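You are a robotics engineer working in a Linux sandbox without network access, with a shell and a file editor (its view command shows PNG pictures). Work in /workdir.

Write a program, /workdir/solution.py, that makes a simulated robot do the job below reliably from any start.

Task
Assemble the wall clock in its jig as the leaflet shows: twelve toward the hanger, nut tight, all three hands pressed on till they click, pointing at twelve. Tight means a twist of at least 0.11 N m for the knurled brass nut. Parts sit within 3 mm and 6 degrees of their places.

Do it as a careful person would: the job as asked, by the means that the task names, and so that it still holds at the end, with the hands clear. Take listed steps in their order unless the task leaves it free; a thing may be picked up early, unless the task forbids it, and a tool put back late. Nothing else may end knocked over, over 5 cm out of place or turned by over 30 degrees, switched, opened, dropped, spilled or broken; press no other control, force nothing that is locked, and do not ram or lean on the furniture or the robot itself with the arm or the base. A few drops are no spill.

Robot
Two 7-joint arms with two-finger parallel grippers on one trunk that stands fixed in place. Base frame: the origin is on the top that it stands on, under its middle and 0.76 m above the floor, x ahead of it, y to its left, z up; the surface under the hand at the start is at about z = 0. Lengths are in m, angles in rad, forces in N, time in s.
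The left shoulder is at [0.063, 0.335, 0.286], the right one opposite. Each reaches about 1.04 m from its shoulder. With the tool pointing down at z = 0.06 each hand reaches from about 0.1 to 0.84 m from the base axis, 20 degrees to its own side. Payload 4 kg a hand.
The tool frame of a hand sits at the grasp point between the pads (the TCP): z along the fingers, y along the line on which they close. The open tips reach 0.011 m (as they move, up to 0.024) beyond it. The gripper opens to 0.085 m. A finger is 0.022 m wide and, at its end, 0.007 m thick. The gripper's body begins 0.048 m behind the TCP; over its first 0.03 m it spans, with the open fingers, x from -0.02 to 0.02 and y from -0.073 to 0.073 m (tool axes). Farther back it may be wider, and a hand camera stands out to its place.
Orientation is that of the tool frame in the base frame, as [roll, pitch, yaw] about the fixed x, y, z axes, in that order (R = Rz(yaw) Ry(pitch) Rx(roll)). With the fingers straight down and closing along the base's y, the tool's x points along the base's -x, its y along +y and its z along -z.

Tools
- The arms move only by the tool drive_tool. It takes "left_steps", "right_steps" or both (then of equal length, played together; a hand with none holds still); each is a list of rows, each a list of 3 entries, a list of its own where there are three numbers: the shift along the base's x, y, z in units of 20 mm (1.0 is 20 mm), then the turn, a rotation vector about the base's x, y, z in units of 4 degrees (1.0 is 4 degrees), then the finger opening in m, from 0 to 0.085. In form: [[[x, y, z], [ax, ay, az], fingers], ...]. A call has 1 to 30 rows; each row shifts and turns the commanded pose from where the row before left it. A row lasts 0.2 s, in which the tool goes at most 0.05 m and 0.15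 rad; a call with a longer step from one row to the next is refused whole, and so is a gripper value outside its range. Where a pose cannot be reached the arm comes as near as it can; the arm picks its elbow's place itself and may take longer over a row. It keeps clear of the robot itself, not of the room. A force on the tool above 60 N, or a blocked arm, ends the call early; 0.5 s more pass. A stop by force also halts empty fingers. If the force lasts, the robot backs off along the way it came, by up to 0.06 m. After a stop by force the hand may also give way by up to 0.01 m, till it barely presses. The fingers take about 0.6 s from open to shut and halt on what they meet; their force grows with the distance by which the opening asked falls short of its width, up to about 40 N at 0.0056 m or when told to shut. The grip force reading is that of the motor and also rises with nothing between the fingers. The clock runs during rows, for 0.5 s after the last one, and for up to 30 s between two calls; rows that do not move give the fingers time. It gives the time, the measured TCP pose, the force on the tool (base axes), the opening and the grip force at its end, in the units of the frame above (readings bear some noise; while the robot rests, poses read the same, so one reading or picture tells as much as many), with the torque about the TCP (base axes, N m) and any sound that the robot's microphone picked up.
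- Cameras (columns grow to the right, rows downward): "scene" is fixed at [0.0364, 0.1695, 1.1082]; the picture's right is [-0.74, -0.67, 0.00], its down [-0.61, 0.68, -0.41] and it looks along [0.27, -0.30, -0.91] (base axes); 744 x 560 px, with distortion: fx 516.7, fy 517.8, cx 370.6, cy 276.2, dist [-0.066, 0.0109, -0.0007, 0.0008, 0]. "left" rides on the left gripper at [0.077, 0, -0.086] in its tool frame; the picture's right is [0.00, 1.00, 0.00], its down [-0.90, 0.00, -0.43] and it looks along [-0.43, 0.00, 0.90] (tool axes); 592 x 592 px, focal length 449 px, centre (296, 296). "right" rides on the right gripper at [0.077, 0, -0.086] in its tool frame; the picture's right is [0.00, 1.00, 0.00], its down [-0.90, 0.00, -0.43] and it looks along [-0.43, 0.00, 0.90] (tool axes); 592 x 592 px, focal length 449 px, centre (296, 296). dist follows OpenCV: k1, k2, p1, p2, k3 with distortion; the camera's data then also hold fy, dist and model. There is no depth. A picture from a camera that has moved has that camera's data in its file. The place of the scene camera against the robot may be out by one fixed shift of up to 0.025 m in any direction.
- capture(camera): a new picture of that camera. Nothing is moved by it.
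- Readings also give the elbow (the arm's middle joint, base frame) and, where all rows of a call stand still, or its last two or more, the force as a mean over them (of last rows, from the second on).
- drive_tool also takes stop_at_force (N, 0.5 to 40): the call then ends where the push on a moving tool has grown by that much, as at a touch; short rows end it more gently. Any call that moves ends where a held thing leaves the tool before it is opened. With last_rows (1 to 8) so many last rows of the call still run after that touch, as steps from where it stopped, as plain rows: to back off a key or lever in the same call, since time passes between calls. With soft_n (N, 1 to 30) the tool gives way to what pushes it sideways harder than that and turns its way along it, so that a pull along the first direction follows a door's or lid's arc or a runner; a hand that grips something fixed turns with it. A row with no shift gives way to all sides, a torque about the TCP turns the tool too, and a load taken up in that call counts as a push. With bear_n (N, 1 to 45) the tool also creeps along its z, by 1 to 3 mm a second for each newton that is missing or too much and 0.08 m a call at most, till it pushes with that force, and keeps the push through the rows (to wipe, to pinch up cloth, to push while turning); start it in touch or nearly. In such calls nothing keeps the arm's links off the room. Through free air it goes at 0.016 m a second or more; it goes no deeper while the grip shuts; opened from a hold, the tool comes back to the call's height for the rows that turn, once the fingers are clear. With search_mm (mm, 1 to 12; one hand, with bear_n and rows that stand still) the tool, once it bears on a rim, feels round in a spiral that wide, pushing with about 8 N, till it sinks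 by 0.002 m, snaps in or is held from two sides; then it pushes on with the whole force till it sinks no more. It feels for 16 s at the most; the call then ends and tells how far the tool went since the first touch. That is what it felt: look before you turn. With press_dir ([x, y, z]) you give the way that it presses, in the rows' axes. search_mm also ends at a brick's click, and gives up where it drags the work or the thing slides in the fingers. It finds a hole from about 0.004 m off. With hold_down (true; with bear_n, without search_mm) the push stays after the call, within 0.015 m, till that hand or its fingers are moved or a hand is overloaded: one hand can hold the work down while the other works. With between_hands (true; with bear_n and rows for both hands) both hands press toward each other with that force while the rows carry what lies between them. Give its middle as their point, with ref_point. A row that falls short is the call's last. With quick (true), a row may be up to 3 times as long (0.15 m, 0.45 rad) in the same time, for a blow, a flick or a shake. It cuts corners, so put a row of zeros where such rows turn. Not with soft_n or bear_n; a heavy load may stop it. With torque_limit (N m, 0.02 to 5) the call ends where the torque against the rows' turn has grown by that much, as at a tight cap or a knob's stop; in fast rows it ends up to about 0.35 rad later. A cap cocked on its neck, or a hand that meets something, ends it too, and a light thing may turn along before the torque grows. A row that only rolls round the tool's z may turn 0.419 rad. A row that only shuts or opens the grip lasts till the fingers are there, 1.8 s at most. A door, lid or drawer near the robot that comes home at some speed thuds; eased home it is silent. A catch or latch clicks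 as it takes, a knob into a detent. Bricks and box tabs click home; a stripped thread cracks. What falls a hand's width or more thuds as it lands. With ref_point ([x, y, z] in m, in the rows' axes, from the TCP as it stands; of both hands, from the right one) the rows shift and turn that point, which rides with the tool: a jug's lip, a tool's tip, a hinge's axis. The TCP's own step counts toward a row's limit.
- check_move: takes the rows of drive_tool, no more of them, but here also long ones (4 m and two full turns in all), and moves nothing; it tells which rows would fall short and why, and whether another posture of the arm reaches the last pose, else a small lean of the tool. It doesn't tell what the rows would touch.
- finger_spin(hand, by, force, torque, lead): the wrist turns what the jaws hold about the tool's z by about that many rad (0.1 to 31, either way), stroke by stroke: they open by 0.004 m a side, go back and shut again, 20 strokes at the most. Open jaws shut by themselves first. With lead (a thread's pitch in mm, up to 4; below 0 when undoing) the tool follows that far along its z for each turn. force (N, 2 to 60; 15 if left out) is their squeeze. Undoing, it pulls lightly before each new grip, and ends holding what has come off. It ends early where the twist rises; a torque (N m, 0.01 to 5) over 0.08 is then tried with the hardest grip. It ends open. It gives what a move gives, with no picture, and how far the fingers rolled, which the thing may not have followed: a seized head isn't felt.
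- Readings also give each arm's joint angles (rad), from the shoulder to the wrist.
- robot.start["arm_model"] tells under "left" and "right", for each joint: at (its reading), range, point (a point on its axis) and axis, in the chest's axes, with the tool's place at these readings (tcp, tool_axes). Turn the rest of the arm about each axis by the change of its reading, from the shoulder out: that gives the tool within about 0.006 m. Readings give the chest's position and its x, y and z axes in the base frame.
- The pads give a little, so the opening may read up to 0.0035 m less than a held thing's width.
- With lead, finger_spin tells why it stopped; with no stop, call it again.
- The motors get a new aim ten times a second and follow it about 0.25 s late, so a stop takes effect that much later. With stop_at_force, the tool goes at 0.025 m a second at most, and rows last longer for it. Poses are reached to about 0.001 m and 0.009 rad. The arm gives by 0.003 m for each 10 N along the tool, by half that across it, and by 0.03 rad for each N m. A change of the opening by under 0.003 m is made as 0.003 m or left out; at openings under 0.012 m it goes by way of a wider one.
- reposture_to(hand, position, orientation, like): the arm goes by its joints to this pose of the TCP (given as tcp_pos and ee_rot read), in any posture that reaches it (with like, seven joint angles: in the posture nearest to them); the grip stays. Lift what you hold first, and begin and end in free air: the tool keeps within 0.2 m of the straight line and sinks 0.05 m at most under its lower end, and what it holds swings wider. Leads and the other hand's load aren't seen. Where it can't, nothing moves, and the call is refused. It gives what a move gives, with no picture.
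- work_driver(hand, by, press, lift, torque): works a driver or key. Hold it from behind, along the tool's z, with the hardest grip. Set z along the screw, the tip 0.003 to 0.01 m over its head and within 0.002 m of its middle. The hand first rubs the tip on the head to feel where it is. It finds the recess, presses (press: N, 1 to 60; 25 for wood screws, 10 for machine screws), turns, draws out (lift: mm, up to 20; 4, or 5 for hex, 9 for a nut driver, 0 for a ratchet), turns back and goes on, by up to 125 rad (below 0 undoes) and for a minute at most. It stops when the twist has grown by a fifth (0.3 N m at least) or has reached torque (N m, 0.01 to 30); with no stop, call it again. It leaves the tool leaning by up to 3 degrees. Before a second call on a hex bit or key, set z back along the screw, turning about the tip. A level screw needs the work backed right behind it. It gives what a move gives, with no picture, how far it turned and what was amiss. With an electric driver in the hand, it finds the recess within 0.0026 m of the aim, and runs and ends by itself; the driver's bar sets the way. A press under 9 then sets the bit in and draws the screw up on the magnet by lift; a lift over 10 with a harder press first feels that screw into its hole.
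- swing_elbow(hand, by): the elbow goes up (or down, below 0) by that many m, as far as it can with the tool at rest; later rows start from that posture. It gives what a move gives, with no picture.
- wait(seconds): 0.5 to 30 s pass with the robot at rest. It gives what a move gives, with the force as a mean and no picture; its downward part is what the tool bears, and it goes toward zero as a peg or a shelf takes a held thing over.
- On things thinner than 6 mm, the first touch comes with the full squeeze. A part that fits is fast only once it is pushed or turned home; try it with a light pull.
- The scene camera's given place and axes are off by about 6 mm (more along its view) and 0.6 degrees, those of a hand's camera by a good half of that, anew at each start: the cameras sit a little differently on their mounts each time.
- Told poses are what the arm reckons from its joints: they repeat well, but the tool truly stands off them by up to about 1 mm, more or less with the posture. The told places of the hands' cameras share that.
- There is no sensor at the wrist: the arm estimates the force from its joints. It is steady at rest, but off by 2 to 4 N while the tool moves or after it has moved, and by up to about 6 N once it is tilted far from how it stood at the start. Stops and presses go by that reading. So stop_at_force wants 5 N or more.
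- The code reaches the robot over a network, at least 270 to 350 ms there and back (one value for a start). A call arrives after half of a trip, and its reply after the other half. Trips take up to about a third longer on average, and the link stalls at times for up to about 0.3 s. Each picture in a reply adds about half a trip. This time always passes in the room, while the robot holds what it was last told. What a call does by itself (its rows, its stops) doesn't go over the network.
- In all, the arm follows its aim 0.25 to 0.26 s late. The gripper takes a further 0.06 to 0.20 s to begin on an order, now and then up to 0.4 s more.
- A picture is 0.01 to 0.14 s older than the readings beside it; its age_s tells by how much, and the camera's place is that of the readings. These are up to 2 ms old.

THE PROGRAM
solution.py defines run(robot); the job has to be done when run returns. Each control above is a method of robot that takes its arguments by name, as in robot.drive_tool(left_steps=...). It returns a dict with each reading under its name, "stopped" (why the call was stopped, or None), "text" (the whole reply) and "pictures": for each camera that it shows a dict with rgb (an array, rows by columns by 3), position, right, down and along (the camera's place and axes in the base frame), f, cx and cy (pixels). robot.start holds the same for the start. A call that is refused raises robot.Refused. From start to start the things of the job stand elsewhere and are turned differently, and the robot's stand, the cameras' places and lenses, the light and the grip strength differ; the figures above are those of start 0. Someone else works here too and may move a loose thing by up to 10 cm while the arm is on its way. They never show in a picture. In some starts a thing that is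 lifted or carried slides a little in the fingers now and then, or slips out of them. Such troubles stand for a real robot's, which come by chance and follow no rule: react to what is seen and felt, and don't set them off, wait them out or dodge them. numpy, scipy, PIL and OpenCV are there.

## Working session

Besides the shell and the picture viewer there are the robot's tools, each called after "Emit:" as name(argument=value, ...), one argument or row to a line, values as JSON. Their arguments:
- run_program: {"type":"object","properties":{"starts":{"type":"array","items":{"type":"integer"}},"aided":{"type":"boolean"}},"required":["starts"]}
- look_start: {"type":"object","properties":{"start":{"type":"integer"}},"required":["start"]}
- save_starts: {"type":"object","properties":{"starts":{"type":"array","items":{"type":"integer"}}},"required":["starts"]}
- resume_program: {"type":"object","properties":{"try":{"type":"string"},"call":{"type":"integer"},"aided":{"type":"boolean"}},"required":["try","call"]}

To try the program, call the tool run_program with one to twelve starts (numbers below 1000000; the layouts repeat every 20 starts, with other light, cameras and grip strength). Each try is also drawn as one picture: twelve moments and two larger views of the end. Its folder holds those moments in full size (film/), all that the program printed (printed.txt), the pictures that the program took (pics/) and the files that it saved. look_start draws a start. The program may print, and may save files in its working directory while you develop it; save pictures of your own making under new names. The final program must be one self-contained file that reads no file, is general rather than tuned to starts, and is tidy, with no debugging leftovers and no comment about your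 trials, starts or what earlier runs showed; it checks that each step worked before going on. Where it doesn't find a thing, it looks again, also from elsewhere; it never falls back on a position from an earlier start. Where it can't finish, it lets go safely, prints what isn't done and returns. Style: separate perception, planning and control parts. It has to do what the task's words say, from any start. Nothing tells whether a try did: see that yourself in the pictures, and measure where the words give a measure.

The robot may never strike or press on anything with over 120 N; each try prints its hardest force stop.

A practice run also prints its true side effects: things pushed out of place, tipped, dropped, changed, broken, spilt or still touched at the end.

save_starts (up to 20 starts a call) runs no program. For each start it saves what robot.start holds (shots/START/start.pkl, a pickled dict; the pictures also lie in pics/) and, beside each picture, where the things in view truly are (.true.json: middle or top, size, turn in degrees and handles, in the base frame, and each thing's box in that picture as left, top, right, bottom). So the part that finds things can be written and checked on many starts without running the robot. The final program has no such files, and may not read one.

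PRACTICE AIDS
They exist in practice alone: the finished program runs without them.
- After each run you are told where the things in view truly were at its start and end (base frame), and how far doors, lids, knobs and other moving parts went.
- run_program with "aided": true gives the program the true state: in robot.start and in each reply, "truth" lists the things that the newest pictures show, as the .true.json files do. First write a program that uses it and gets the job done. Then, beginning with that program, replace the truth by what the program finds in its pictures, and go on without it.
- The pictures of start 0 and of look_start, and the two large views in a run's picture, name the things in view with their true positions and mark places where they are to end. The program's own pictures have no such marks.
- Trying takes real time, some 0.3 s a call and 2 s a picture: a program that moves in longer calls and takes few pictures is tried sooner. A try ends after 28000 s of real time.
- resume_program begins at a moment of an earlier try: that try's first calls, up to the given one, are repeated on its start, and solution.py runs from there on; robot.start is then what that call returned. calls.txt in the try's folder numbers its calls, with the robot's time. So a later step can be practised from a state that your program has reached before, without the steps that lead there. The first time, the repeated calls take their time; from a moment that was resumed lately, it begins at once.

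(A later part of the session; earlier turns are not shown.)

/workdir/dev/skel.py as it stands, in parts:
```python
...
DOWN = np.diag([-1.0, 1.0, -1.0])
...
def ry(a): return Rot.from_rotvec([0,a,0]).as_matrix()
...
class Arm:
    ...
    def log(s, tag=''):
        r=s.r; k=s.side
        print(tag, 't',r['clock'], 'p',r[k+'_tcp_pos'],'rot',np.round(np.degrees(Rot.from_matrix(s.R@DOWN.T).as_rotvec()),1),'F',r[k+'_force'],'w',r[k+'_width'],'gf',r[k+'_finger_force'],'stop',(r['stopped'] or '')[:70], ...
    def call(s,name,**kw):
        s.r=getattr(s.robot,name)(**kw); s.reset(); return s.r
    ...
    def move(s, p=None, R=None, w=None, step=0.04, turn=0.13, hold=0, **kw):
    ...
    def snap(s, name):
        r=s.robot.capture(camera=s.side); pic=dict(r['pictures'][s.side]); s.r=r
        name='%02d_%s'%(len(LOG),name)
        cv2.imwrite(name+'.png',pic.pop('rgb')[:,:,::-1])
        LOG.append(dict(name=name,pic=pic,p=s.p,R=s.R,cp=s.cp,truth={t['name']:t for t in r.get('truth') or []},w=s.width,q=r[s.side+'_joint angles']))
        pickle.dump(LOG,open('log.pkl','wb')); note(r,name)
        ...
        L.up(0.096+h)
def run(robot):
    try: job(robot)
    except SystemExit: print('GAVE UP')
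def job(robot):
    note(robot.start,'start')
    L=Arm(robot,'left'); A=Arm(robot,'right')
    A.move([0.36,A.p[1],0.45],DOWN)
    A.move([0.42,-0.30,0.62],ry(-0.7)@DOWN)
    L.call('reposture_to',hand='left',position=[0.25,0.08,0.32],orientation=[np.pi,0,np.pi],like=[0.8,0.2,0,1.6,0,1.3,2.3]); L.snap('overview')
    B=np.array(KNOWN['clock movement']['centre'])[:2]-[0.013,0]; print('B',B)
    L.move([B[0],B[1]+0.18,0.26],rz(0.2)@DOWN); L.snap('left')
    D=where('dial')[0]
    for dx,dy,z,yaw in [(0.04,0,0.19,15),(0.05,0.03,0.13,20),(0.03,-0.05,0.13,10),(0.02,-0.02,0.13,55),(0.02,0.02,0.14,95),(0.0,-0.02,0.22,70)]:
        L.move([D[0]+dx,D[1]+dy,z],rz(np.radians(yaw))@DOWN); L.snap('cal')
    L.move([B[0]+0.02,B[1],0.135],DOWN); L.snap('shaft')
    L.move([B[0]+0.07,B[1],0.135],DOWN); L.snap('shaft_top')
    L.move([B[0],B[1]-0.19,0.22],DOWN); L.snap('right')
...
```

Emit:
run_program(
  starts=[100,101,102,103,113,105],
  aided=true,
)

```text
start 100: the program crashed; ended at 6 s after 4 calls; force stops 0; side effects: none; picture: runs/012_start100/film.png
truly, at the start (base frame, m): rubber gasket middle [0.357, -0.055, 0.054], turned -90.0 degrees; berry clock dial middle [0.305, 0.28, 0.057], turned -55.0 degrees; steel washer middle [0.357, -0.12, 0.053], turned -90.0 degrees; knurled brass nut middle [0.357, -0.182, 0.054], turned -90.0 degrees; hour hand middle [0.261, -0.055, 0.057], turned -90.0 degrees; minute hand middle [0.271, -0.119, 0.057], turned -90.0 degrees; second hand middle [0.272, -0.182, 0.058], turned -90.0 degrees; leaflet middle [0.63, -0.165, 0.373], turned -90.0 degrees; drying box plug middle [0.42, -0.498, 0.16], turned -180.0 degrees; drying box knob middle [0.494, -0.304, 0.08], turned to -35.0 degrees (shut -35.0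, open 35.0); drying box door middle [0.501, -0.126, 0.127], turned to 0.0 degrees (shut 0.0, open 110.0); clock movement middle [0.318, 0.08, 0.066], turned -90.0 degrees; press screw middle [0.72, 0.27, 0.203], turned to 0.0 degrees (shut 0.0, open 1620.0); clock work board middle [0.305, 0.08, 0.03], turned -90.0 degrees; drying box cord middle [0.472, -0.44, 0.031]; press ram middle [0.72, 0.25, 0.101], slid to 0.0 (shut 0.0, open 0.036)
truly, at the end (base frame, m): rubber gasket middle [0.357, -0.055, 0.054], turned -90.0 degrees; berry clock dial middle [0.305, 0.28, 0.057], turned -55.0 degrees; steel washer middle [0.357, -0.12, 0.053], turned -90.0 degrees; knurled brass nut middle [0.357, -0.182, 0.054], turned -90.0 degrees; hour hand middle [0.261, -0.055, 0.057], turned -90.0 degrees; minute hand middle [0.271, -0.119, 0.057], turned -90.0 degrees; second hand middle [0.272, -0.182, 0.058], turned -90.0 degrees; clock movement middle [0.318, 0.08, 0.066], turned -90.0 degrees; drying box door middle [0.501, -0.126, 0.127], turned to 0.0 degrees (shut 0.0, open 110.0); leaflet middle [0.63, -0.165, 0.373], turned -90.0 degrees; press screw middle [0.72, 0.27, 0.203], turned to 0.0 degrees (shut 0.0, open 1620.0); clock work board middle [0.305, 0.08, 0.03], turned -90.0 degrees; press ram middle [0.72, 0.25, 0.101], slid to 0.0 (shut 0.0, open 0.036); press plate middle [0.72, 0.25, 0.069], slid to -0.0 (shut 0.0, open 0.014)
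truly, parts that move: drying box knob turns from -35 (shut) to 35 (open) degrees: -35 at the start, -35 to -35 on the way, -35 at the end; drying box door turns from 0 (shut) to 110 (open) degrees: 0 at the start, 0 to 0 on the way, 0 at the end; press screw turns from 0 (shut) to 1620 (open) degrees: 0 at the start, 0 to 0 on the way, 0 at the end; press ram slides from 0 (shut) to 36 (open) mm: 0 at the start, 0 to 0 on the way, 0 at the end; press plate slides from 0 (shut) to 14 (open) mm: -0 at the start, -0 to -0 on the way, -0 at the end
   !! 4.5 None ['the right upper arm leant on something, up to 52 N', 'hardest press of base, trunk or arm so far: 52 N'] [ 0.422  -0.2915  0.6183]
Traceback (most recent call last):
  File "solution.py", line 100, in run
    try: job(robot)
         ~~~^^^^^^^
  File "solution.py", line 107, in job
    L.call('reposture_to',hand='left',position=[0.25,0.08,0.32],orientation=[np.pi,0,np.pi],like=[0.8,0.2,0,1.6,0,1.3,2.3]); L.snap('overview')
                                                                                                                             ~~~~~~^^^^^^^^^^^^
  File "solution.py", line 65, in snap
    LOG.append(dict(name=name,pic=pic,p=s.p,R=s.R,cp=s.cp,truth={t['name']:t for t in r.get('truth') or []},w=s.width,q=r[s.side+'_joint angles']))
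                                        ^^^
  File "solution.py", line 24, in p
    def p(s): return np.array(s.r[s.side+'_tcp_pos'])
                              ~~~^^^^^^^^^^^^^^^^^^^
KeyError: 'left_tcp_pos'

start 101: the program crashed; ended at 7 s after 4 calls; force stops 0; side effects: none; picture: runs/012_start101/film.png
truly, at the start (base frame, m): rubber gasket middle [0.357, -0.005, 0.054], turned -90.0 degrees; berry clock dial middle [0.305, 0.33, 0.057], turned -55.0 degrees; steel washer middle [0.357, -0.07, 0.053], turned -90.0 degrees; knurled brass nut middle [0.357, -0.132, 0.054], turned -90.0 degrees; hour hand middle [0.26, -0.005, 0.057], turned -90.0 degrees; minute hand middle [0.271, -0.069, 0.057], turned -90.0 degrees; second hand middle [0.271, -0.132, 0.058], turned -90.0 degrees; leaflet middle [0.63, -0.115, 0.373], turned -90.0 degrees; drying box knob middle [0.494, -0.254, 0.08], turned to -35.0 degrees (shut -35.0, open 35.0); drying box plug middle [0.42, -0.448, 0.16], turned 180.0 degrees; drying box door middle [0.501, -0.076, 0.127], turned to 0.0 degrees (shut 0.0, open 110.0); clock movement middle [0.318, 0.13, 0.066], turned -90.0 degrees; clock work board middle [0.305, 0.13, 0.03], turned -90.0 degrees; drying box cord middle [0.471, -0.39, 0.031]; press screw middle [0.72, 0.319, 0.203], turned to 0.0 degrees (shut 0.0, open 1620.0); press ram middle [0.72, 0.3, 0.101], slid to 0.0 (shut 0.0, open 0.036)
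truly, at the end (base frame, m): rubber gasket middle [0.357, -0.005, 0.054], turned -90.0 degrees; berry clock dial middle [0.305, 0.33, 0.057], turned -55.0 degrees; steel washer middle [0.357, -0.07, 0.053], turned -90.0 degrees; knurled brass nut middle [0.357, -0.132, 0.054], turned -90.0 degrees; hour hand middle [0.26, -0.005, 0.057], turned -90.0 degrees; minute hand middle [0.271, -0.069, 0.057], turned -90.0 degrees; second hand middle [0.271, -0.132, 0.058], turned -90.0 degrees; clock movement middle [0.318, 0.13, 0.066], turned -90.0 degrees; clock work board middle [0.305, 0.13, 0.03], turned -90.0 degrees; drying box door middle [0.501, -0.076, 0.127], turned to 0.0 degrees (shut 0.0, open 110.0); leaflet middle [0.63, -0.115, 0.373], turned -90.0 degrees
truly, parts that move: drying box knob turns from -35 (shut) to 35 (open) degrees: -35 at the start, -35 to -35 on the way, -35 at the end; drying box door turns from 0 (shut) to 110 (open) degrees: 0 at the start, 0 to 0 on the way, 0 at the end; press screw turns from 0 (shut) to 1620 (open) degrees: 0 at the start, 0 to 0 on the way, 0 at the end; press ram slides from 0 (shut) to 36 (open) mm: 0 at the start, 0 to 0 on the way, 0 at the end; press plate slides from 0 (shut) to 14 (open) mm: -0 at the start, -0 to -0 on the way, -0 at the end
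Traceback (most recent call last):
  File "solution.py", line 100, in run
    try: job(robot)
         ~~~^^^^^^^
  File "solution.py", line 107, in job
    L.call('reposture_to',hand='left',position=[0.25,0.08,0.32],orientation=[np.pi,0,np.pi],like=[0.8,0.2,0,1.6,0,1.3,2.3]); L.snap('overview')
                                                                                                                             ~~~~~~^^^^^^^^^^^^
  File "solution.py", line 65, in snap
    LOG.append(dict(name=name,pic=pic,p=s.p,R=s.R,cp=s.cp,truth={t['name']:t for t in r.get('truth') or []},w=s.width,q=r[s.side+'_joint angles']))
                                        ^^^
  File "solution.py", line 24, in p
    def p(s): return np.array(s.r[s.side+'_tcp_pos'])
                              ~~~^^^^^^^^^^^^^^^^^^^
KeyError: 'left_tcp_pos'

start 102: the program crashed; ended at 7 s after 4 calls; force stops 0; side effects: none; picture: runs/012_start102/film.png
truly, at the start (base frame, m): rubber gasket middle [0.307, -0.005, 0.054], turned -90.0 degrees; berry clock dial middle [0.255, 0.33, 0.057], turned -55.0 degrees; steel washer middle [0.307, -0.07, 0.053], turned -90.0 degrees; knurled brass nut middle [0.307, -0.132, 0.054], turned -90.0 degrees; hour hand middle [0.21, -0.005, 0.057], turned -90.0 degrees; minute hand middle [0.221, -0.069, 0.057], turned -90.0 degrees; second hand middle [0.221, -0.132, 0.058], turned -90.0 degrees; leaflet middle [0.58, -0.115, 0.373], turned -90.0 degrees; drying box door middle [0.451, -0.076, 0.127], turned to 0.0 degrees (shut 0.0, open 110.0); drying box knob middle [0.444, -0.254, 0.08], turned to -35.0 degrees (shut -35.0, open 35.0); drying box plug middle [0.37, -0.448, 0.16], turned 180.0 degrees; clock movement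 middle [0.268, 0.13, 0.066], turned -90.0 degrees; press screw middle [0.67, 0.319, 0.203], turned to 0.0 degrees (shut 0.0, open 1620.0); clock work board middle [0.255, 0.13, 0.03], turned -90.0 degrees; press ram middle [0.67, 0.3, 0.101], slid to 0.0 (shut 0.0, open 0.036); drying box cord middle [0.421, -0.39, 0.031]
truly, at the end (base frame, m): rubber gasket middle [0.307, -0.005, 0.054], turned -90.0 degrees; berry clock dial middle [0.255, 0.33, 0.057], turned -55.0 degrees; steel washer middle [0.307, -0.07, 0.053], turned -90.0 degrees; knurled brass nut middle [0.307, -0.132, 0.054], turned -90.0 degrees; hour hand middle [0.21, -0.005, 0.057], turned -90.0 degrees; minute hand middle [0.221, -0.069, 0.057], turned -90.0 degrees; second hand middle [0.221, -0.132, 0.058], turned -90.0 degrees; clock movement middle [0.268, 0.13, 0.066], turned -90.0 degrees; clock work board middle [0.255, 0.13, 0.03], turned -90.0 degrees; drying box door middle [0.451, -0.076, 0.127], turned to 0.0 degrees (shut 0.0, open 110.0); leaflet middle [0.58, -0.115, 0.373], turned -90.0 degrees
truly, parts that move: drying box door turns from 0 (shut) to 110 (open) degrees: 0 at the start, 0 to 0 on the way, 0 at the end; drying box knob turns from -35 (shut) to 35 (open) degrees: -35 at the start, -35 to -35 on the way, -35 at the end; press screw turns from 0 (shut) to 1620 (open) degrees: 0 at the start, 0 to 0 on the way, 0 at the end; press ram slides from 0 (shut) to 36 (open) mm: 0 at the start, 0 to 0 on the way, 0 at the end; press plate slides from 0 (shut) to 14 (open) mm: -0 at the start, -0 to -0 on the way, -0 at the end
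Traceback (most recent call last):
  File "solution.py", line 100, in run
    try: job(robot)
         ~~~^^^^^^^
  File "solution.py", line 107, in job
    L.call('reposture_to',hand='left',position=[0.25,0.08,0.32],orientation=[np.pi,0,np.pi],like=[0.8,0.2,0,1.6,0,1.3,2.3]); L.snap('overview')
                                                                                                                             ~~~~~~^^^^^^^^^^^^
  File "solution.py", line 65, in snap
    LOG.append(dict(name=name,pic=pic,p=s.p,R=s.R,cp=s.cp,truth={t['name']:t for t in r.get('truth') or []},w=s.width,q=r[s.side+'_joint angles']))
                                        ^^^
  File "solution.py", line 24, in p
    def p(s): return np.array(s.r[s.side+'_tcp_pos'])
                              ~~~^^^^^^^^^^^^^^^^^^^
KeyError: 'left_tcp_pos'

start 103: the program crashed; ended at 7 s after 4 calls; force stops 0; side effects: none; picture: runs/012_start103/film.png
truly, at the start (base frame, m): rubber gasket middle [0.307, -0.055, 0.054], turned -90.0 degrees; berry clock dial middle [0.255, 0.28, 0.057], turned -55.0 degrees; steel washer middle [0.307, -0.12, 0.053], turned -90.0 degrees; knurled brass nut middle [0.307, -0.182, 0.054], turned -90.0 degrees; hour hand middle [0.211, -0.055, 0.057], turned -90.0 degrees; minute hand middle [0.221, -0.119, 0.057], turned -90.0 degrees; second hand middle [0.222, -0.182, 0.058], turned -90.0 degrees; leaflet middle [0.58, -0.165, 0.373], turned -90.0 degrees; drying box plug middle [0.37, -0.498, 0.16], turned -180.0 degrees; drying box door middle [0.451, -0.126, 0.127], turned to 0.0 degrees (shut 0.0, open 110.0); drying box knob middle [0.444, -0.304, 0.08], turned to -35.0 degrees (shut -35.0, open 35.0); drying box cord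 middle [0.422, -0.44, 0.031]; press screw middle [0.67, 0.27, 0.203], turned to 0.0 degrees (shut 0.0, open 1620.0); clock movement middle [0.268, 0.08, 0.066], turned -90.0 degrees; press ram middle [0.67, 0.25, 0.101], slid to 0.0 (shut 0.0, open 0.036); clock work board middle [0.255, 0.08, 0.03], turned -90.0 degrees
truly, at the end (base frame, m): rubber gasket middle [0.307, -0.055, 0.054], turned -90.0 degrees; berry clock dial middle [0.255, 0.28, 0.057], turned -55.0 degrees; steel washer middle [0.307, -0.12, 0.053], turned -90.0 degrees; knurled brass nut middle [0.307, -0.182, 0.054], turned -90.0 degrees; hour hand middle [0.211, -0.055, 0.057], turned -90.0 degrees; minute hand middle [0.221, -0.119, 0.057], turned -90.0 degrees; second hand middle [0.222, -0.182, 0.058], turned -90.0 degrees; clock movement middle [0.268, 0.08, 0.066], turned -90.0 degrees; clock work board middle [0.255, 0.08, 0.03], turned -90.0 degrees; drying box door middle [0.451, -0.126, 0.127], turned to 0.0 degrees (shut 0.0, open 110.0); leaflet middle [0.58, -0.165, 0.373], turned -90.0 degrees
truly, parts that move: drying box door turns from 0 (shut) to 110 (open) degrees: 0 at the start, 0 to 0 on the way, 0 at the end; drying box knob turns from -35 (shut) to 35 (open) degrees: -35 at the start, -35 to -35 on the way, -35 at the end; press screw turns from 0 (shut) to 1620 (open) degrees: 0 at the start, 0 to 0 on the way, 0 at the end; press ram slides from 0 (shut) to 36 (open) mm: 0 at the start, 0 to 0 on the way, 0 at the end; press plate slides from 0 (shut) to 14 (open) mm: -0 at the start, -0 to -0 on the way, -0 at the end
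Traceback (most recent call last):
  File "solution.py", line 100, in run
    try: job(robot)
         ~~~^^^^^^^
  File "solution.py", line 107, in job
    L.call('reposture_to',hand='left',position=[0.25,0.08,0.32],orientation=[np.pi,0,np.pi],like=[0.8,0.2,0,1.6,0,1.3,2.3]); L.snap('overview')
                                                                                                                             ~~~~~~^^^^^^^^^^^^
  File "solution.py", line 65, in snap
    LOG.append(dict(name=name,pic=pic,p=s.p,R=s.R,cp=s.cp,truth={t['name']:t for t in r.get('truth') or []},w=s.width,q=r[s.side+'_joint angles']))
                                        ^^^
  File "solution.py", line 24, in p
    def p(s): return np.array(s.r[s.side+'_tcp_pos'])
                              ~~~^^^^^^^^^^^^^^^^^^^
KeyError: 'left_tcp_pos'

start 113: the program crashed; ended at 8 s after 4 calls; force stops 0; side effects: none; picture: runs/012_start113/film.png
truly, at the start (base frame, m): rubber gasket middle [0.357, -0.105, 0.054], turned -90.0 degrees; berry clock dial middle [0.305, 0.23, 0.057], turned -55.0 degrees; steel washer middle [0.357, -0.17, 0.053], turned -90.0 degrees; knurled brass nut middle [0.357, -0.232, 0.054], turned -90.0 degrees; hour hand middle [0.261, -0.105, 0.057], turned -90.0 degrees; minute hand middle [0.271, -0.169, 0.057], turned -90.0 degrees; second hand middle [0.272, -0.232, 0.058], turned -90.0 degrees; drying box plug middle [0.42, -0.548, 0.16], turned -180.0 degrees; press screw middle [0.72, 0.22, 0.203], turned to 0.0 degrees (shut 0.0, open 1620.0); drying box door middle [0.501, -0.176, 0.127], turned to 0.0 degrees (shut 0.0, open 110.0); leaflet middle [0.63, -0.215, 0.373], turned -90.0 degrees; press ram middle [0.72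, 0.2, 0.101], slid to 0.0 (shut 0.0, open 0.036); press plate middle [0.72, 0.2, 0.069], slid to -0.0 (shut 0.0, open 0.014); drying box knob middle [0.494, -0.354, 0.08], turned to -35.0 degrees (shut -35.0, open 35.0); clock movement middle [0.318, 0.03, 0.066], turned -90.0 degrees; clock work board middle [0.305, 0.03, 0.03], turned -90.0 degrees
truly, at the end (base frame, m): rubber gasket middle [0.357, -0.105, 0.054], turned -90.0 degrees; berry clock dial middle [0.305, 0.23, 0.057], turned -55.0 degrees; steel washer middle [0.357, -0.17, 0.053], turned -90.0 degrees; knurled brass nut middle [0.357, -0.232, 0.054], turned -90.0 degrees; hour hand middle [0.261, -0.105, 0.057], turned -90.0 degrees; minute hand middle [0.271, -0.169, 0.057], turned -90.0 degrees; second hand middle [0.272, -0.232, 0.058], turned -90.0 degrees; clock movement middle [0.318, 0.03, 0.066], turned -90.0 degrees; clock work board middle [0.305, 0.03, 0.03], turned -90.0 degrees; leaflet middle [0.63, -0.215, 0.373], turned -90.0 degrees; drying box door middle [0.501, -0.176, 0.127], turned to 0.0 degrees (shut 0.0, open 110.0)
truly, parts that move: press screw turns from 0 (shut) to 1620 (open) degrees: 0 at the start, 0 to 0 on the way, 0 at the end; drying box door turns from 0 (shut) to 110 (open) degrees: 0 at the start, 0 to 0 on the way, 0 at the end; press ram slides from 0 (shut) to 36 (open) mm: 0 at the start, 0 to 0 on the way, 0 at the end; press plate slides from 0 (shut) to 14 (open) mm: -0 at the start, -0 to -0 on the way, -0 at the end; drying box knob turns from -35 (shut) to 35 (open) degrees: -35 at the start, -35 to -35 on the way, -35 at the end
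Traceback (most recent call last):
  File "solution.py", line 100, in run
    try: job(robot)
         ~~~^^^^^^^
  File "solution.py", line 107, in job
    L.call('reposture_to',hand='left',position=[0.25,0.08,0.32],orientation=[np.pi,0,np.pi],like=[0.8,0.2,0,1.6,0,1.3,2.3]); L.snap('overview')
                                                                                                                             ~~~~~~^^^^^^^^^^^^
  File "solution.py", line 65, in snap
    LOG.append(dict(name=name,pic=pic,p=s.p,R=s.R,cp=s.cp,truth={t['name']:t for t in r.get('truth') or []},w=s.width,q=r[s.side+'_joint angles']))
                                        ^^^
  File "solution.py", line 24, in p
    def p(s): return np.array(s.r[s.side+'_tcp_pos'])
                              ~~~^^^^^^^^^^^^^^^^^^^
KeyError: 'left_tcp_pos'

start 105: the program crashed; ended at 6 s after 4 calls; force stops 0; side effects: none; picture: runs/012_start105/film.png
truly, at the start (base frame, m): rubber gasket middle [0.357, -0.005, 0.054], turned -90.0 degrees; berry clock dial middle [0.305, 0.33, 0.057], turned -55.0 degrees; steel washer middle [0.357, -0.07, 0.053], turned -90.0 degrees; knurled brass nut middle [0.357, -0.132, 0.054], turned -90.0 degrees; hour hand middle [0.26, -0.005, 0.057], turned -90.0 degrees; minute hand middle [0.271, -0.069, 0.057], turned -90.0 degrees; second hand middle [0.271, -0.132, 0.058], turned -90.0 degrees; leaflet middle [0.63, -0.115, 0.373], turned -90.0 degrees; drying box door middle [0.501, -0.076, 0.127], turned to 0.0 degrees (shut 0.0, open 110.0); drying box knob middle [0.494, -0.254, 0.08], turned to -35.0 degrees (shut -35.0, open 35.0); drying box plug middle [0.42, -0.448, 0.16], turned 180.0 degrees; clock movement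 middle [0.318, 0.13, 0.066], turned -90.0 degrees; clock work board middle [0.305, 0.13, 0.03], turned -90.0 degrees; drying box cord middle [0.471, -0.39, 0.031]; press screw middle [0.72, 0.319, 0.203], turned to 0.0 degrees (shut 0.0, open 1620.0)
truly, at the end (base frame, m): rubber gasket middle [0.357, -0.005, 0.054], turned -90.0 degrees; berry clock dial middle [0.305, 0.33, 0.057], turned -55.0 degrees; steel washer middle [0.357, -0.07, 0.053], turned -90.0 degrees; knurled brass nut middle [0.357, -0.132, 0.054], turned -90.0 degrees; hour hand middle [0.26, -0.005, 0.057], turned -90.0 degrees; minute hand middle [0.271, -0.069, 0.057], turned -90.0 degrees; second hand middle [0.271, -0.132, 0.058], turned -90.0 degrees; clock movement middle [0.318, 0.13, 0.066], turned -90.0 degrees; clock work board middle [0.305, 0.13, 0.03], turned -90.0 degrees; drying box door middle [0.501, -0.076, 0.127], turned to 0.0 degrees (shut 0.0, open 110.0); leaflet middle [0.63, -0.115, 0.373], turned -90.0 degrees
truly, parts that move: drying box door turns from 0 (shut) to 110 (open) degrees: 0 at the start, 0 to 0 on the way, 0 at the end; drying box knob turns from -35 (shut) to 35 (open) degrees: -35 at the start, -35 to -35 on the way, -35 at the end; press screw turns from 0 (shut) to 1620 (open) degrees: 0 at the start, 0 to 0 on the way, 0 at the end
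Traceback (most recent call last):
  File "solution.py", line 100, in run
    try: job(robot)
         ~~~^^^^^^^
  File "solution.py", line 107, in job
    L.call('reposture_to',hand='left',position=[0.25,0.08,0.32],orientation=[np.pi,0,np.pi],like=[0.8,0.2,0,1.6,0,1.3,2.3]); L.snap('overview')
                                                                                                                             ~~~~~~^^^^^^^^^^^^
  File "solution.py", line 65, in snap
    LOG.append(dict(name=name,pic=pic,p=s.p,R=s.R,cp=s.cp,truth={t['name']:t for t in r.get('truth') or []},w=s.width,q=r[s.side+'_joint angles']))
                                        ^^^
  File "solution.py", line 24, in p
    def p(s): return np.array(s.r[s.side+'_tcp_pos'])
                              ~~~^^^^^^^^^^^^^^^^^^^
KeyError: 'left_tcp_pos'
```

```bash
ls /workdir/runs
```

```text
002_start9
003_start1
004_start1
005_start2
006_start0
007_start1
008_start1
009_start1
010_start1
011_start1
012_start100
012_start101
012_start102
012_start103
012_start105
012_start113
```

```bash
cd /workdir; python - <<'EOF'
import pickle,numpy as np
np.set_printoptions(precision=2,suppress=True,linewidth=200)
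for s in range(20):
    d=pickle.load(open(f'shots/{s}/start.pkl','rb'))
    print(s,'L',np.array(d['left_tcp_pos']),np.array(d['left_joint angles']),np.array(d['left_elbow']),'| R',np.array(d['right_tcp_pos']),np.array(d['right_joint angles']),np.array(d['right_elbow']))
print(d['arm_model']['right'])
print(d['arm_model']['left'])
EOF
cat runs/006_start0/printed.txt | head -30 | cut -c1-250
```

```text
0 L [0.46 0.05 0.38] [ 0.58  0.42 -0.06  1.09  0.03  1.63  2.52] [0.21 0.24 0.67] | R [ 0.42 -0.34  0.36] [-2.25 -0.71 -1.24  1.53 -0.69  1.81 -2.24] [ 0.23 -0.11  0.6 ]
1 L [0.34 0.15 0.39] [ 0.2   0.07 -0.4   1.54  0.03  1.54  2.55] [0.09 0.33 0.71] | R [ 0.32 -0.2   0.38] [ 0.5  -0.05  0.03  1.66  0.    1.53  2.67] [ 0.05 -0.34  0.71]
2 L [0.35 0.14 0.38] [ 0.24  0.09 -0.37  1.54  0.03  1.52  2.53] [0.09 0.33 0.7 ] | R [ 0.4  -0.22  0.36] [-0.44  0.2  -0.92  1.53  0.17  1.48  2.66] [ 0.13 -0.37  0.7 ]
3 L [0.45 0.09 0.32] [ 0.27  0.4  -0.43  1.35  0.16  1.42  2.44] [0.22 0.29 0.68] | R [ 0.45 -0.4   0.35] [ 0.59  0.3   1.07  1.5  -0.26  1.5  -2.67] [ 0.17 -0.26  0.69]
4 L [0.44 0.14 0.33] [ 0.1   0.31 -0.5   1.45  0.15  1.41  2.53] [0.19 0.32 0.69] | R [ 0.43 -0.16  0.32] [-0.15  0.32 -0.78  1.52  0.23  1.4   2.49] [ 0.19 -0.36  0.69]
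5 L [0.42 0.19 0.36] [-0.05  0.2  -0.52  1.5   0.1   1.46  2.67] [0.14 0.34 0.7 ] | R [ 0.43 -0.16  0.32] [-0.14  0.33 -0.78  1.51  0.23  1.4   2.49] [ 0.19 -0.36  0.69]
6 L [0.43 0.15 0.36] [ 0.    0.29 -0.61  1.4   0.17  1.5   2.54] [0.18 0.34 0.69] | R [ 0.43 -0.17  0.29] [-0.19  0.33 -0.81  1.62  0.25  1.29  2.49] [ 0.19 -0.36  0.68]
7 L [0.36 0.09 0.37] [ 0.41  0.19 -0.31  1.46  0.06  1.49  2.42] [0.13 0.3  0.7 ] | R [ 0.42 -0.19  0.3 ] [-0.36  0.36 -1.01  1.64  0.31  1.32  2.45] [ 0.19 -0.39  0.68]
8 L [0.43 0.17 0.35] [-0.31  0.39 -1.07  1.45  0.34  1.5   2.39] [0.2  0.39 0.68] | R [ 0.42 -0.2   0.33] [-0.33  0.27 -0.89  1.56  0.21  1.41  2.57] [ 0.16 -0.37  0.69]
9 L [0.36 0.11 0.39] [ 0.32  0.16 -0.38  1.44  0.06  1.55  2.45] [0.12 0.32 0.7 ] | R [ 0.42 -0.18  0.29] [-0.21  0.32 -0.8   1.62  0.24  1.3   2.51] [ 0.18 -0.36  0.69]
10 L [0.36 0.1  0.36] [ 0.32  0.19 -0.41  1.51  0.07  1.46  2.42] [0.13 0.31 0.7 ] | R [ 0.41 -0.35  0.28] [-2.24 -0.76 -1.32  1.77 -0.73  1.59 -2.15] [ 0.23 -0.1   0.59]
11 L [0.44 0.13 0.29] [ 0.03  0.37 -0.63  1.53  0.22  1.32  2.46] [0.21 0.33 0.68] | R [ 0.41 -0.2   0.38] [-0.39  0.25 -0.95  1.45  0.2   1.54  2.59] [ 0.15 -0.37  0.69]
12 L [0.45 0.11 0.31] [ 0.23  0.37 -0.43  1.42  0.15  1.38  2.48] [0.21 0.3  0.68] | R [ 0.39 -0.24  0.33] [-0.79  0.31 -1.35  1.68  0.3   1.4   2.54] [ 0.14 -0.42  0.69]
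13 L [0.54 0.03 0.31] [ 0.41  0.67 -0.32  0.91  0.2   1.58  2.48] [0.3  0.23 0.62] | R [ 0.46 -0.42  0.29] [ 0.47  0.35  0.96  1.64 -0.29  1.31 -2.6 ] [ 0.2  -0.27  0.68]
14 L [0.36 0.11 0.37] [ 0.33  0.17 -0.37  1.47  0.06  1.51  2.44] [0.13 0.31 0.7 ] | R [ 0.42 -0.19  0.33] [-0.37  0.33 -1.01  1.57  0.28  1.4   2.48] [ 0.18 -0.38  0.69]
15 L [0.43 0.15 0.35] [-0.15  0.34 -0.84  1.41  0.26  1.5   2.46] [0.19 0.36 0.68] | R [ 0.35 -0.13  0.38] [ 0.19  0.11 -0.45  1.52  0.05  1.52  2.5 ] [ 0.1  -0.33  0.7 ]
16 L [0.42 0.19 0.33] [-0.1   0.22 -0.57  1.58  0.12  1.37  2.65] [0.15 0.35 0.7 ] | R [ 0.41 -0.21  0.29] [-0.37  0.26 -0.88  1.7   0.21  1.28  2.59] [ 0.15 -0.38  0.69]
17 L [0.44 0.14 0.32] [-0.05  0.36 -0.74  1.46  0.24  1.41  2.45] [0.2  0.34 0.68] | R [ 0.42 -0.19  0.31] [-0.25  0.3  -0.83  1.61  0.23  1.33  2.53] [ 0.17 -0.37  0.69]
18 L [0.43 0.16 0.35] [-0.15  0.31 -0.8   1.43  0.22  1.49  2.5 ] [0.18 0.36 0.69] | R [ 0.42 -0.19  0.34] [-0.41  0.32 -1.04  1.54  0.28  1.44  2.49] [ 0.17 -0.39  0.69]
19 L [0.35 0.14 0.39] [ 0.2   0.09 -0.41  1.52  0.04  1.54  2.53] [0.1  0.33 0.7 ] | R [ 0.33 -0.18  0.38] [ 0.52 -0.02  0.02  1.65  0.    1.51  2.65] [ 0.05 -0.34  0.71]
{'at': [0.51889, -0.02182, 0.02443, 1.65352, 0.00017, 1.50954, 2.64714], 'range': [[-3.05433, 3.05433], [-2.19911, 2.19911], [-3.05433, 3.05433], [0.03491, 2.53073], [-3.05433, 3.05433], [-2.04204, 2.04204], [-3.05433, 3.05433]], 'point': [[0.06, -0.33, -0.1283], [0.0627, -0.3347, 0.0], [0.0618, -0.3425, 0.2104], [0.0548, -0.3391, 0.4207], [0.2349, -0.2348, 0.408], [0.3279, -0.1845, 0.4016], [0.3279, -0.1843, 0.2341]], 'axis': [[0.0, 0.0, 1.0], [-0.4958, 0.8684, 0.0], [0.019, 0.0108, -0.9998], [-0.4744, 0.8803, 0.0005], [-0.8787, -0.4736, 0.0608], [-0.4744, 0.8803, 0.0003], [-0.0002, -0.0005, 1.0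]], 'slides': [False, False, False, False, False, False, False], 'tcp': [0.3279, -0.1842, 0.0921], 'tool_axes': [[-1.0, 0.0001, -0.0002], [0.0001, 1.0, 0.0005], [0.0002, 0.0005, -1.0]]}
{'at': [0.19862, 0.08831, -0.41556, 1.51844, 0.03578, 1.54287, 2.52811], 'range': [[-3.05433, 3.05433], [-2.19911, 2.19911], [-3.05433, 3.05433], [0.03491, 2.53073], [-3.05433, 3.05433], [-2.04204, 2.04204], [-3.05433, 3.05433]], 'point': [[0.06, 0.33, -0.1283], [0.0611, 0.3353, 0.0], [0.0805, 0.3379, 0.2096], [0.095, 0.329, 0.4194], [0.2617, 0.2038, 0.4137], [0.3482, 0.1427, 0.4107], [0.348, 0.1426, 0.2432]], 'axis': [[0.0, 0.0, -1.0], [0.1973, 0.9803, 0.0], [0.0864, -0.0174, 0.9961], [0.5747, 0.8176, -0.0356], [0.8172, -0.5756, -0.0284], [0.5759, 0.8175, 0.0001], [-0.0003, 0.0004, -1.0]], 'slides': [False, False, False, False, False, False, False], 'tcp': [0.348, 0.1426, 0.1012], 'tool_axes': [[-1.0, 0.0001, 0.0003], [0.0001, 1.0, 0.0004], [-0.0003, 0.0004, -1.0]]}
[0.144, -0.1401, 0.652] [-2.033, -0.501, -1.126, 1.403, -0.485, 1.925, -2.361]
clock: 3.4
left_tcp_pos: [0.4576, 0.0527, 0.3783]
left_ee_rot: [3.138, 0.002, 3.138]
left_force: [-0.4, 0.4, 0.2]
left_torque: [-0.05, -0.06, 0.01]
left_width: 0.0853
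left_finger_force: 0.2
left_joint angles: [0.576, 0.421, -0.058, 1.094, 0.028, 1.628, 2.519]
left_elbow: [0.207, 0.241, 0.67]
right_tcp_pos: [0.3602, -0.3438, 0.45]
right_ee_rot: [3.141, 0.0, -3.14]
right_force: [0.0, -1.6, -1.0]
right_torque: [0.12, 0.09, 0.03]
right_width: 0.0853
right_finger_force: 0.1
right_joint angles: [-1.796, -0.197, -1.398, 1.398, -0.197, 1.773, -2.78]
right_elbow: [0.0688, -0.2422, 0.6966]
right hand out of reach, approached as far as the arm can: row 1
chest position: [-0.0002, 0.0, 0.2858]
chest axes: [[1.0, 0.0, 0.0], [0.0, 1.0, 0.0], [0.0, 0.0, 1.0]]
 right t 5.4 p [0.4194, -0.3001, 0.6202] rot [3.14, 0.693, 3.136] F [0.0, -0.7, -0.7] T [0.18, -0.14, 0.29] w 0.0853 gf 0.0 stop None {}
[0.008, -0.167, 0.67] [-1.3, -0.412, -0.585, 1.253, -0.639, 1.607, -2.69]
clock: 8.2
left_tcp_pos: [0.2992, 0.0794, 0.2998]
left_ee_rot: [-3.14, -0.002, 3.14]
left_force: [-0.4, 0.9, 1.7]
left_torque: [-0.22, -0.22, 0.01]
left_width: 0.0853
left_finger_force: 0.1
```

View /workdir/runs/012_start100/film.png

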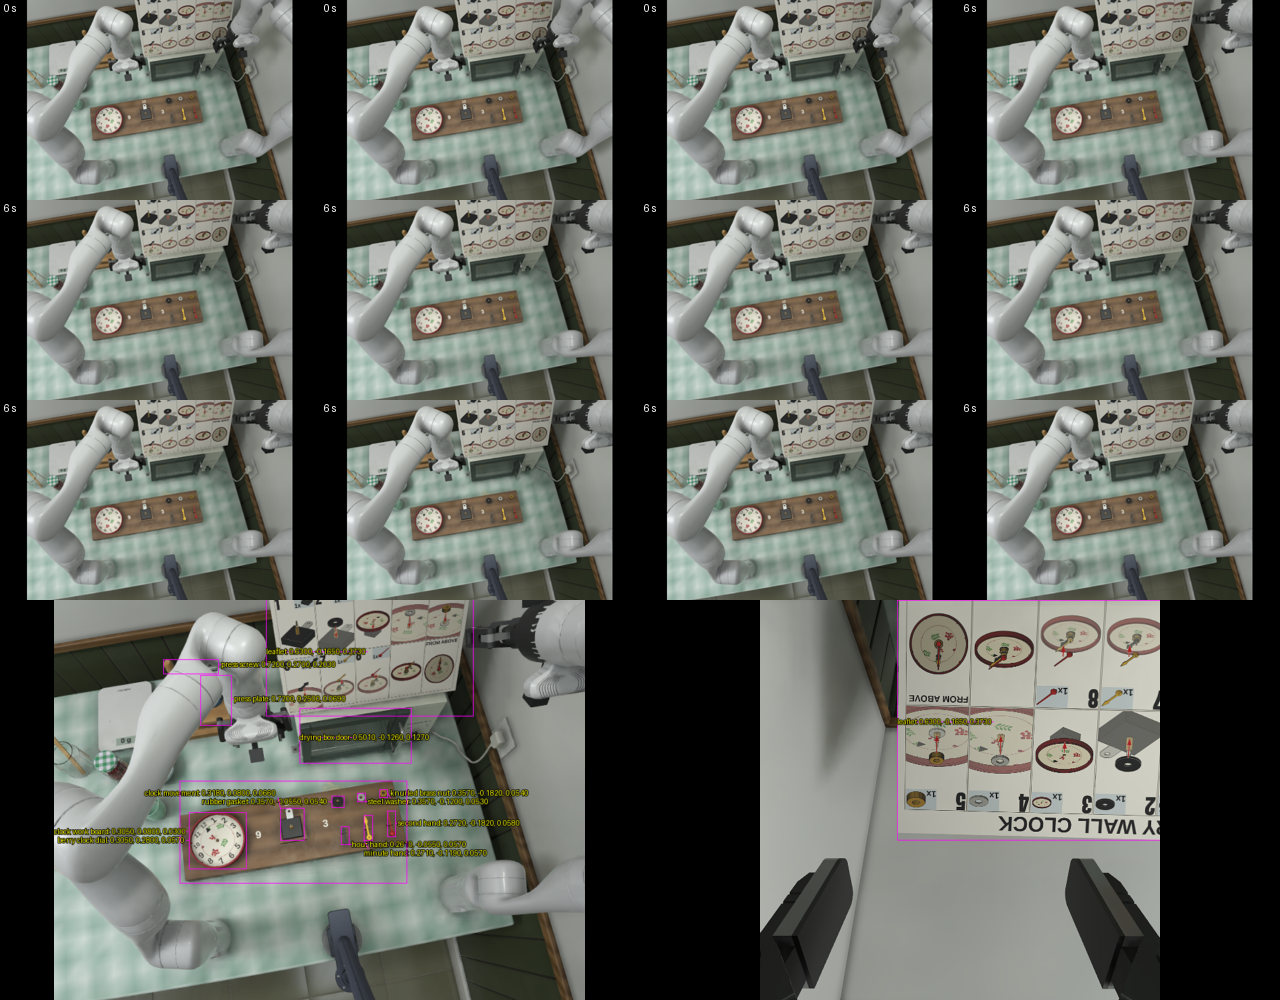

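```bash
cd /workdir; python - <<'EOF'
import re
s=open('dev/skel.py').read()
s=s.replace("pic=dict(r['pictures'][s.side]); s.r=r\n","pic=dict(r['pictures'][s.side])\n").replace("q=r[s.side+'_joint angles']","q=s.r[s.side+'_joint angles'],elbow=s.r[s.side+'_elbow']")
s=s.replace("""    A.move([0.36,A.p[1],0.45],DOWN)
    A.move([0.42,-0.30,0.62],ry(-0.7)@DOWN)
""","""    q=np.array(robot.start['right_joint angles']); q[1]=0.1*np.sign(q[1]); q[2]=q[0]-0.12; q[3:6]=1.0,0,1.55
    p,R=fk(robot.start,'right',q)
    A.call('reposture_to',hand='right',position=p.tolist(),orientation=Rot.from_matrix(R).as_euler('xyz').tolist(),like=q.tolist()); A.log('stow'); print(q,A.r['right_joint angles'],A.r['right_elbow'])
""")
s=s.replace("def run(robot):","""def fk(start,side,q):
    m=start['arm_model'][side]; p=np.array(m['tcp']); R=np.array(m['tool_axes']).T
    for a,o,d in reversed(list(zip(m['axis'],m['point'],np.array(q)-m['at']))):
        T=Rot.from_rotvec(np.array(a)*d).as_matrix(); p=o+T@(p-o); R=T@R
    C=np.array(start['chest axes']).T
    return start['chest position']+C@p, C@R
def run(robot):""")
s=s.replace("like=[0.8,0.2,0,1.6,0,1.3,2.3]); L.snap","like=[0.8,0.2,0,1.6,0,1.3,2.3]); L.log('left'); L.snap")
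open('dev/skel.py','w').write(s)
import pickle,numpy as np
exec(s)
for i in range(20):
    d=pickle.load(open(f'shots/{i}/start.pkl','rb'))
    q0=np.array(d['right_joint angles']); q=q0.copy(); q[1]=0.1*np.sign(q[1]); q[2]=q[0]-0.12; q[3:6]=1.0,0,1.55
    P=np.array([fk(d,'right',q0+(q-q0)*t)[0] for t in np.linspace(0,1,5)])
    print(i,np.round(P,2).tolist(), np.round(fk(d,'right',q0)[1]-Rot.from_euler('xyz',d['right_ee_rot']).as_matrix(),2).max())
EOF
cp dev/skel.py solution.py
```

```text
0 [[0.42, -0.34, 0.36], [0.44, -0.33, 0.38], [0.47, -0.31, 0.42], [0.49, -0.27, 0.49], [0.5, -0.23, 0.59]] -0.0
1 [[0.32, -0.2, 0.38], [0.38, -0.2, 0.44], [0.42, -0.22, 0.51], [0.45, -0.25, 0.58], [0.47, -0.29, 0.66]] 0.0
2 [[0.4, -0.22, 0.36], [0.44, -0.23, 0.41], [0.48, -0.25, 0.46], [0.5, -0.27, 0.52], [0.52, -0.29, 0.58]] 0.0
3 [[0.45, -0.4, 0.35], [0.49, -0.37, 0.4], [0.51, -0.34, 0.45], [0.53, -0.3, 0.51], [0.52, -0.26, 0.58]] -0.0
4 [[0.43, -0.16, 0.32], [0.47, -0.19, 0.38], [0.5, -0.21, 0.44], [0.52, -0.25, 0.5], [0.52, -0.28, 0.58]] -0.0
5 [[0.43, -0.16, 0.32], [0.47, -0.18, 0.38], [0.5, -0.21, 0.44], [0.52, -0.25, 0.5], [0.52, -0.28, 0.58]] -0.0
6 [[0.43, -0.17, 0.29], [0.47, -0.19, 0.35], [0.5, -0.22, 0.42], [0.52, -0.25, 0.5], [0.52, -0.28, 0.58]] 0.0
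7 [[0.42, -0.19, 0.3], [0.46, -0.21, 0.35], [0.5, -0.23, 0.42], [0.52, -0.26, 0.5], [0.52, -0.29, 0.58]] 0.0
8 [[0.42, -0.2, 0.34], [0.46, -0.21, 0.39], [0.49, -0.23, 0.45], [0.51, -0.26, 0.51], [0.52, -0.29, 0.58]] 0.0
9 [[0.42, -0.18, 0.29], [0.47, -0.2, 0.35], [0.5, -0.22, 0.42], [0.52, -0.25, 0.5], [0.52, -0.28, 0.58]] -0.0
10 [[0.41, -0.36, 0.28], [0.44, -0.33, 0.32], [0.47, -0.3, 0.37], [0.5, -0.27, 0.46], [0.5, -0.23, 0.59]] -0.0
11 [[0.41, -0.2, 0.38], [0.45, -0.22, 0.42], [0.48, -0.24, 0.47], [0.5, -0.26, 0.52], [0.52, -0.29, 0.58]] 0.0
12 [[0.39, -0.24, 0.33], [0.43, -0.25, 0.38], [0.47, -0.26, 0.44], [0.5, -0.28, 0.51], [0.51, -0.3, 0.59]] 0.0
13 [[0.46, -0.42, 0.29], [0.5, -0.39, 0.35], [0.53, -0.34, 0.42], [0.53, -0.3, 0.49], [0.53, -0.26, 0.58]] 0.0
14 [[0.42, -0.19, 0.32], [0.46, -0.21, 0.38], [0.49, -0.23, 0.44], [0.51, -0.26, 0.51], [0.52, -0.29, 0.58]] -0.0
15 [[0.35, -0.13, 0.38], [0.41, -0.15, 0.42], [0.46, -0.18, 0.47], [0.5, -0.22, 0.52], [0.53, -0.27, 0.57]] 0.0
16 [[0.41, -0.21, 0.29], [0.45, -0.22, 0.36], [0.49, -0.24, 0.43], [0.51, -0.26, 0.5], [0.52, -0.29, 0.58]] -0.0
17 [[0.42, -0.19, 0.31], [0.46, -0.2, 0.36], [0.5, -0.23, 0.43], [0.52, -0.25, 0.5], [0.52, -0.28, 0.58]] 0.0
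18 [[0.42, -0.19, 0.34], [0.46, -0.21, 0.39], [0.49, -0.23, 0.44], [0.51, -0.26, 0.51], [0.52, -0.29, 0.58]] -0.0
19 [[0.33, -0.18, 0.38], [0.38, -0.19, 0.44], [0.42, -0.22, 0.51], [0.45, -0.25, 0.58], [0.47, -0.29, 0.66]] 0.0
```

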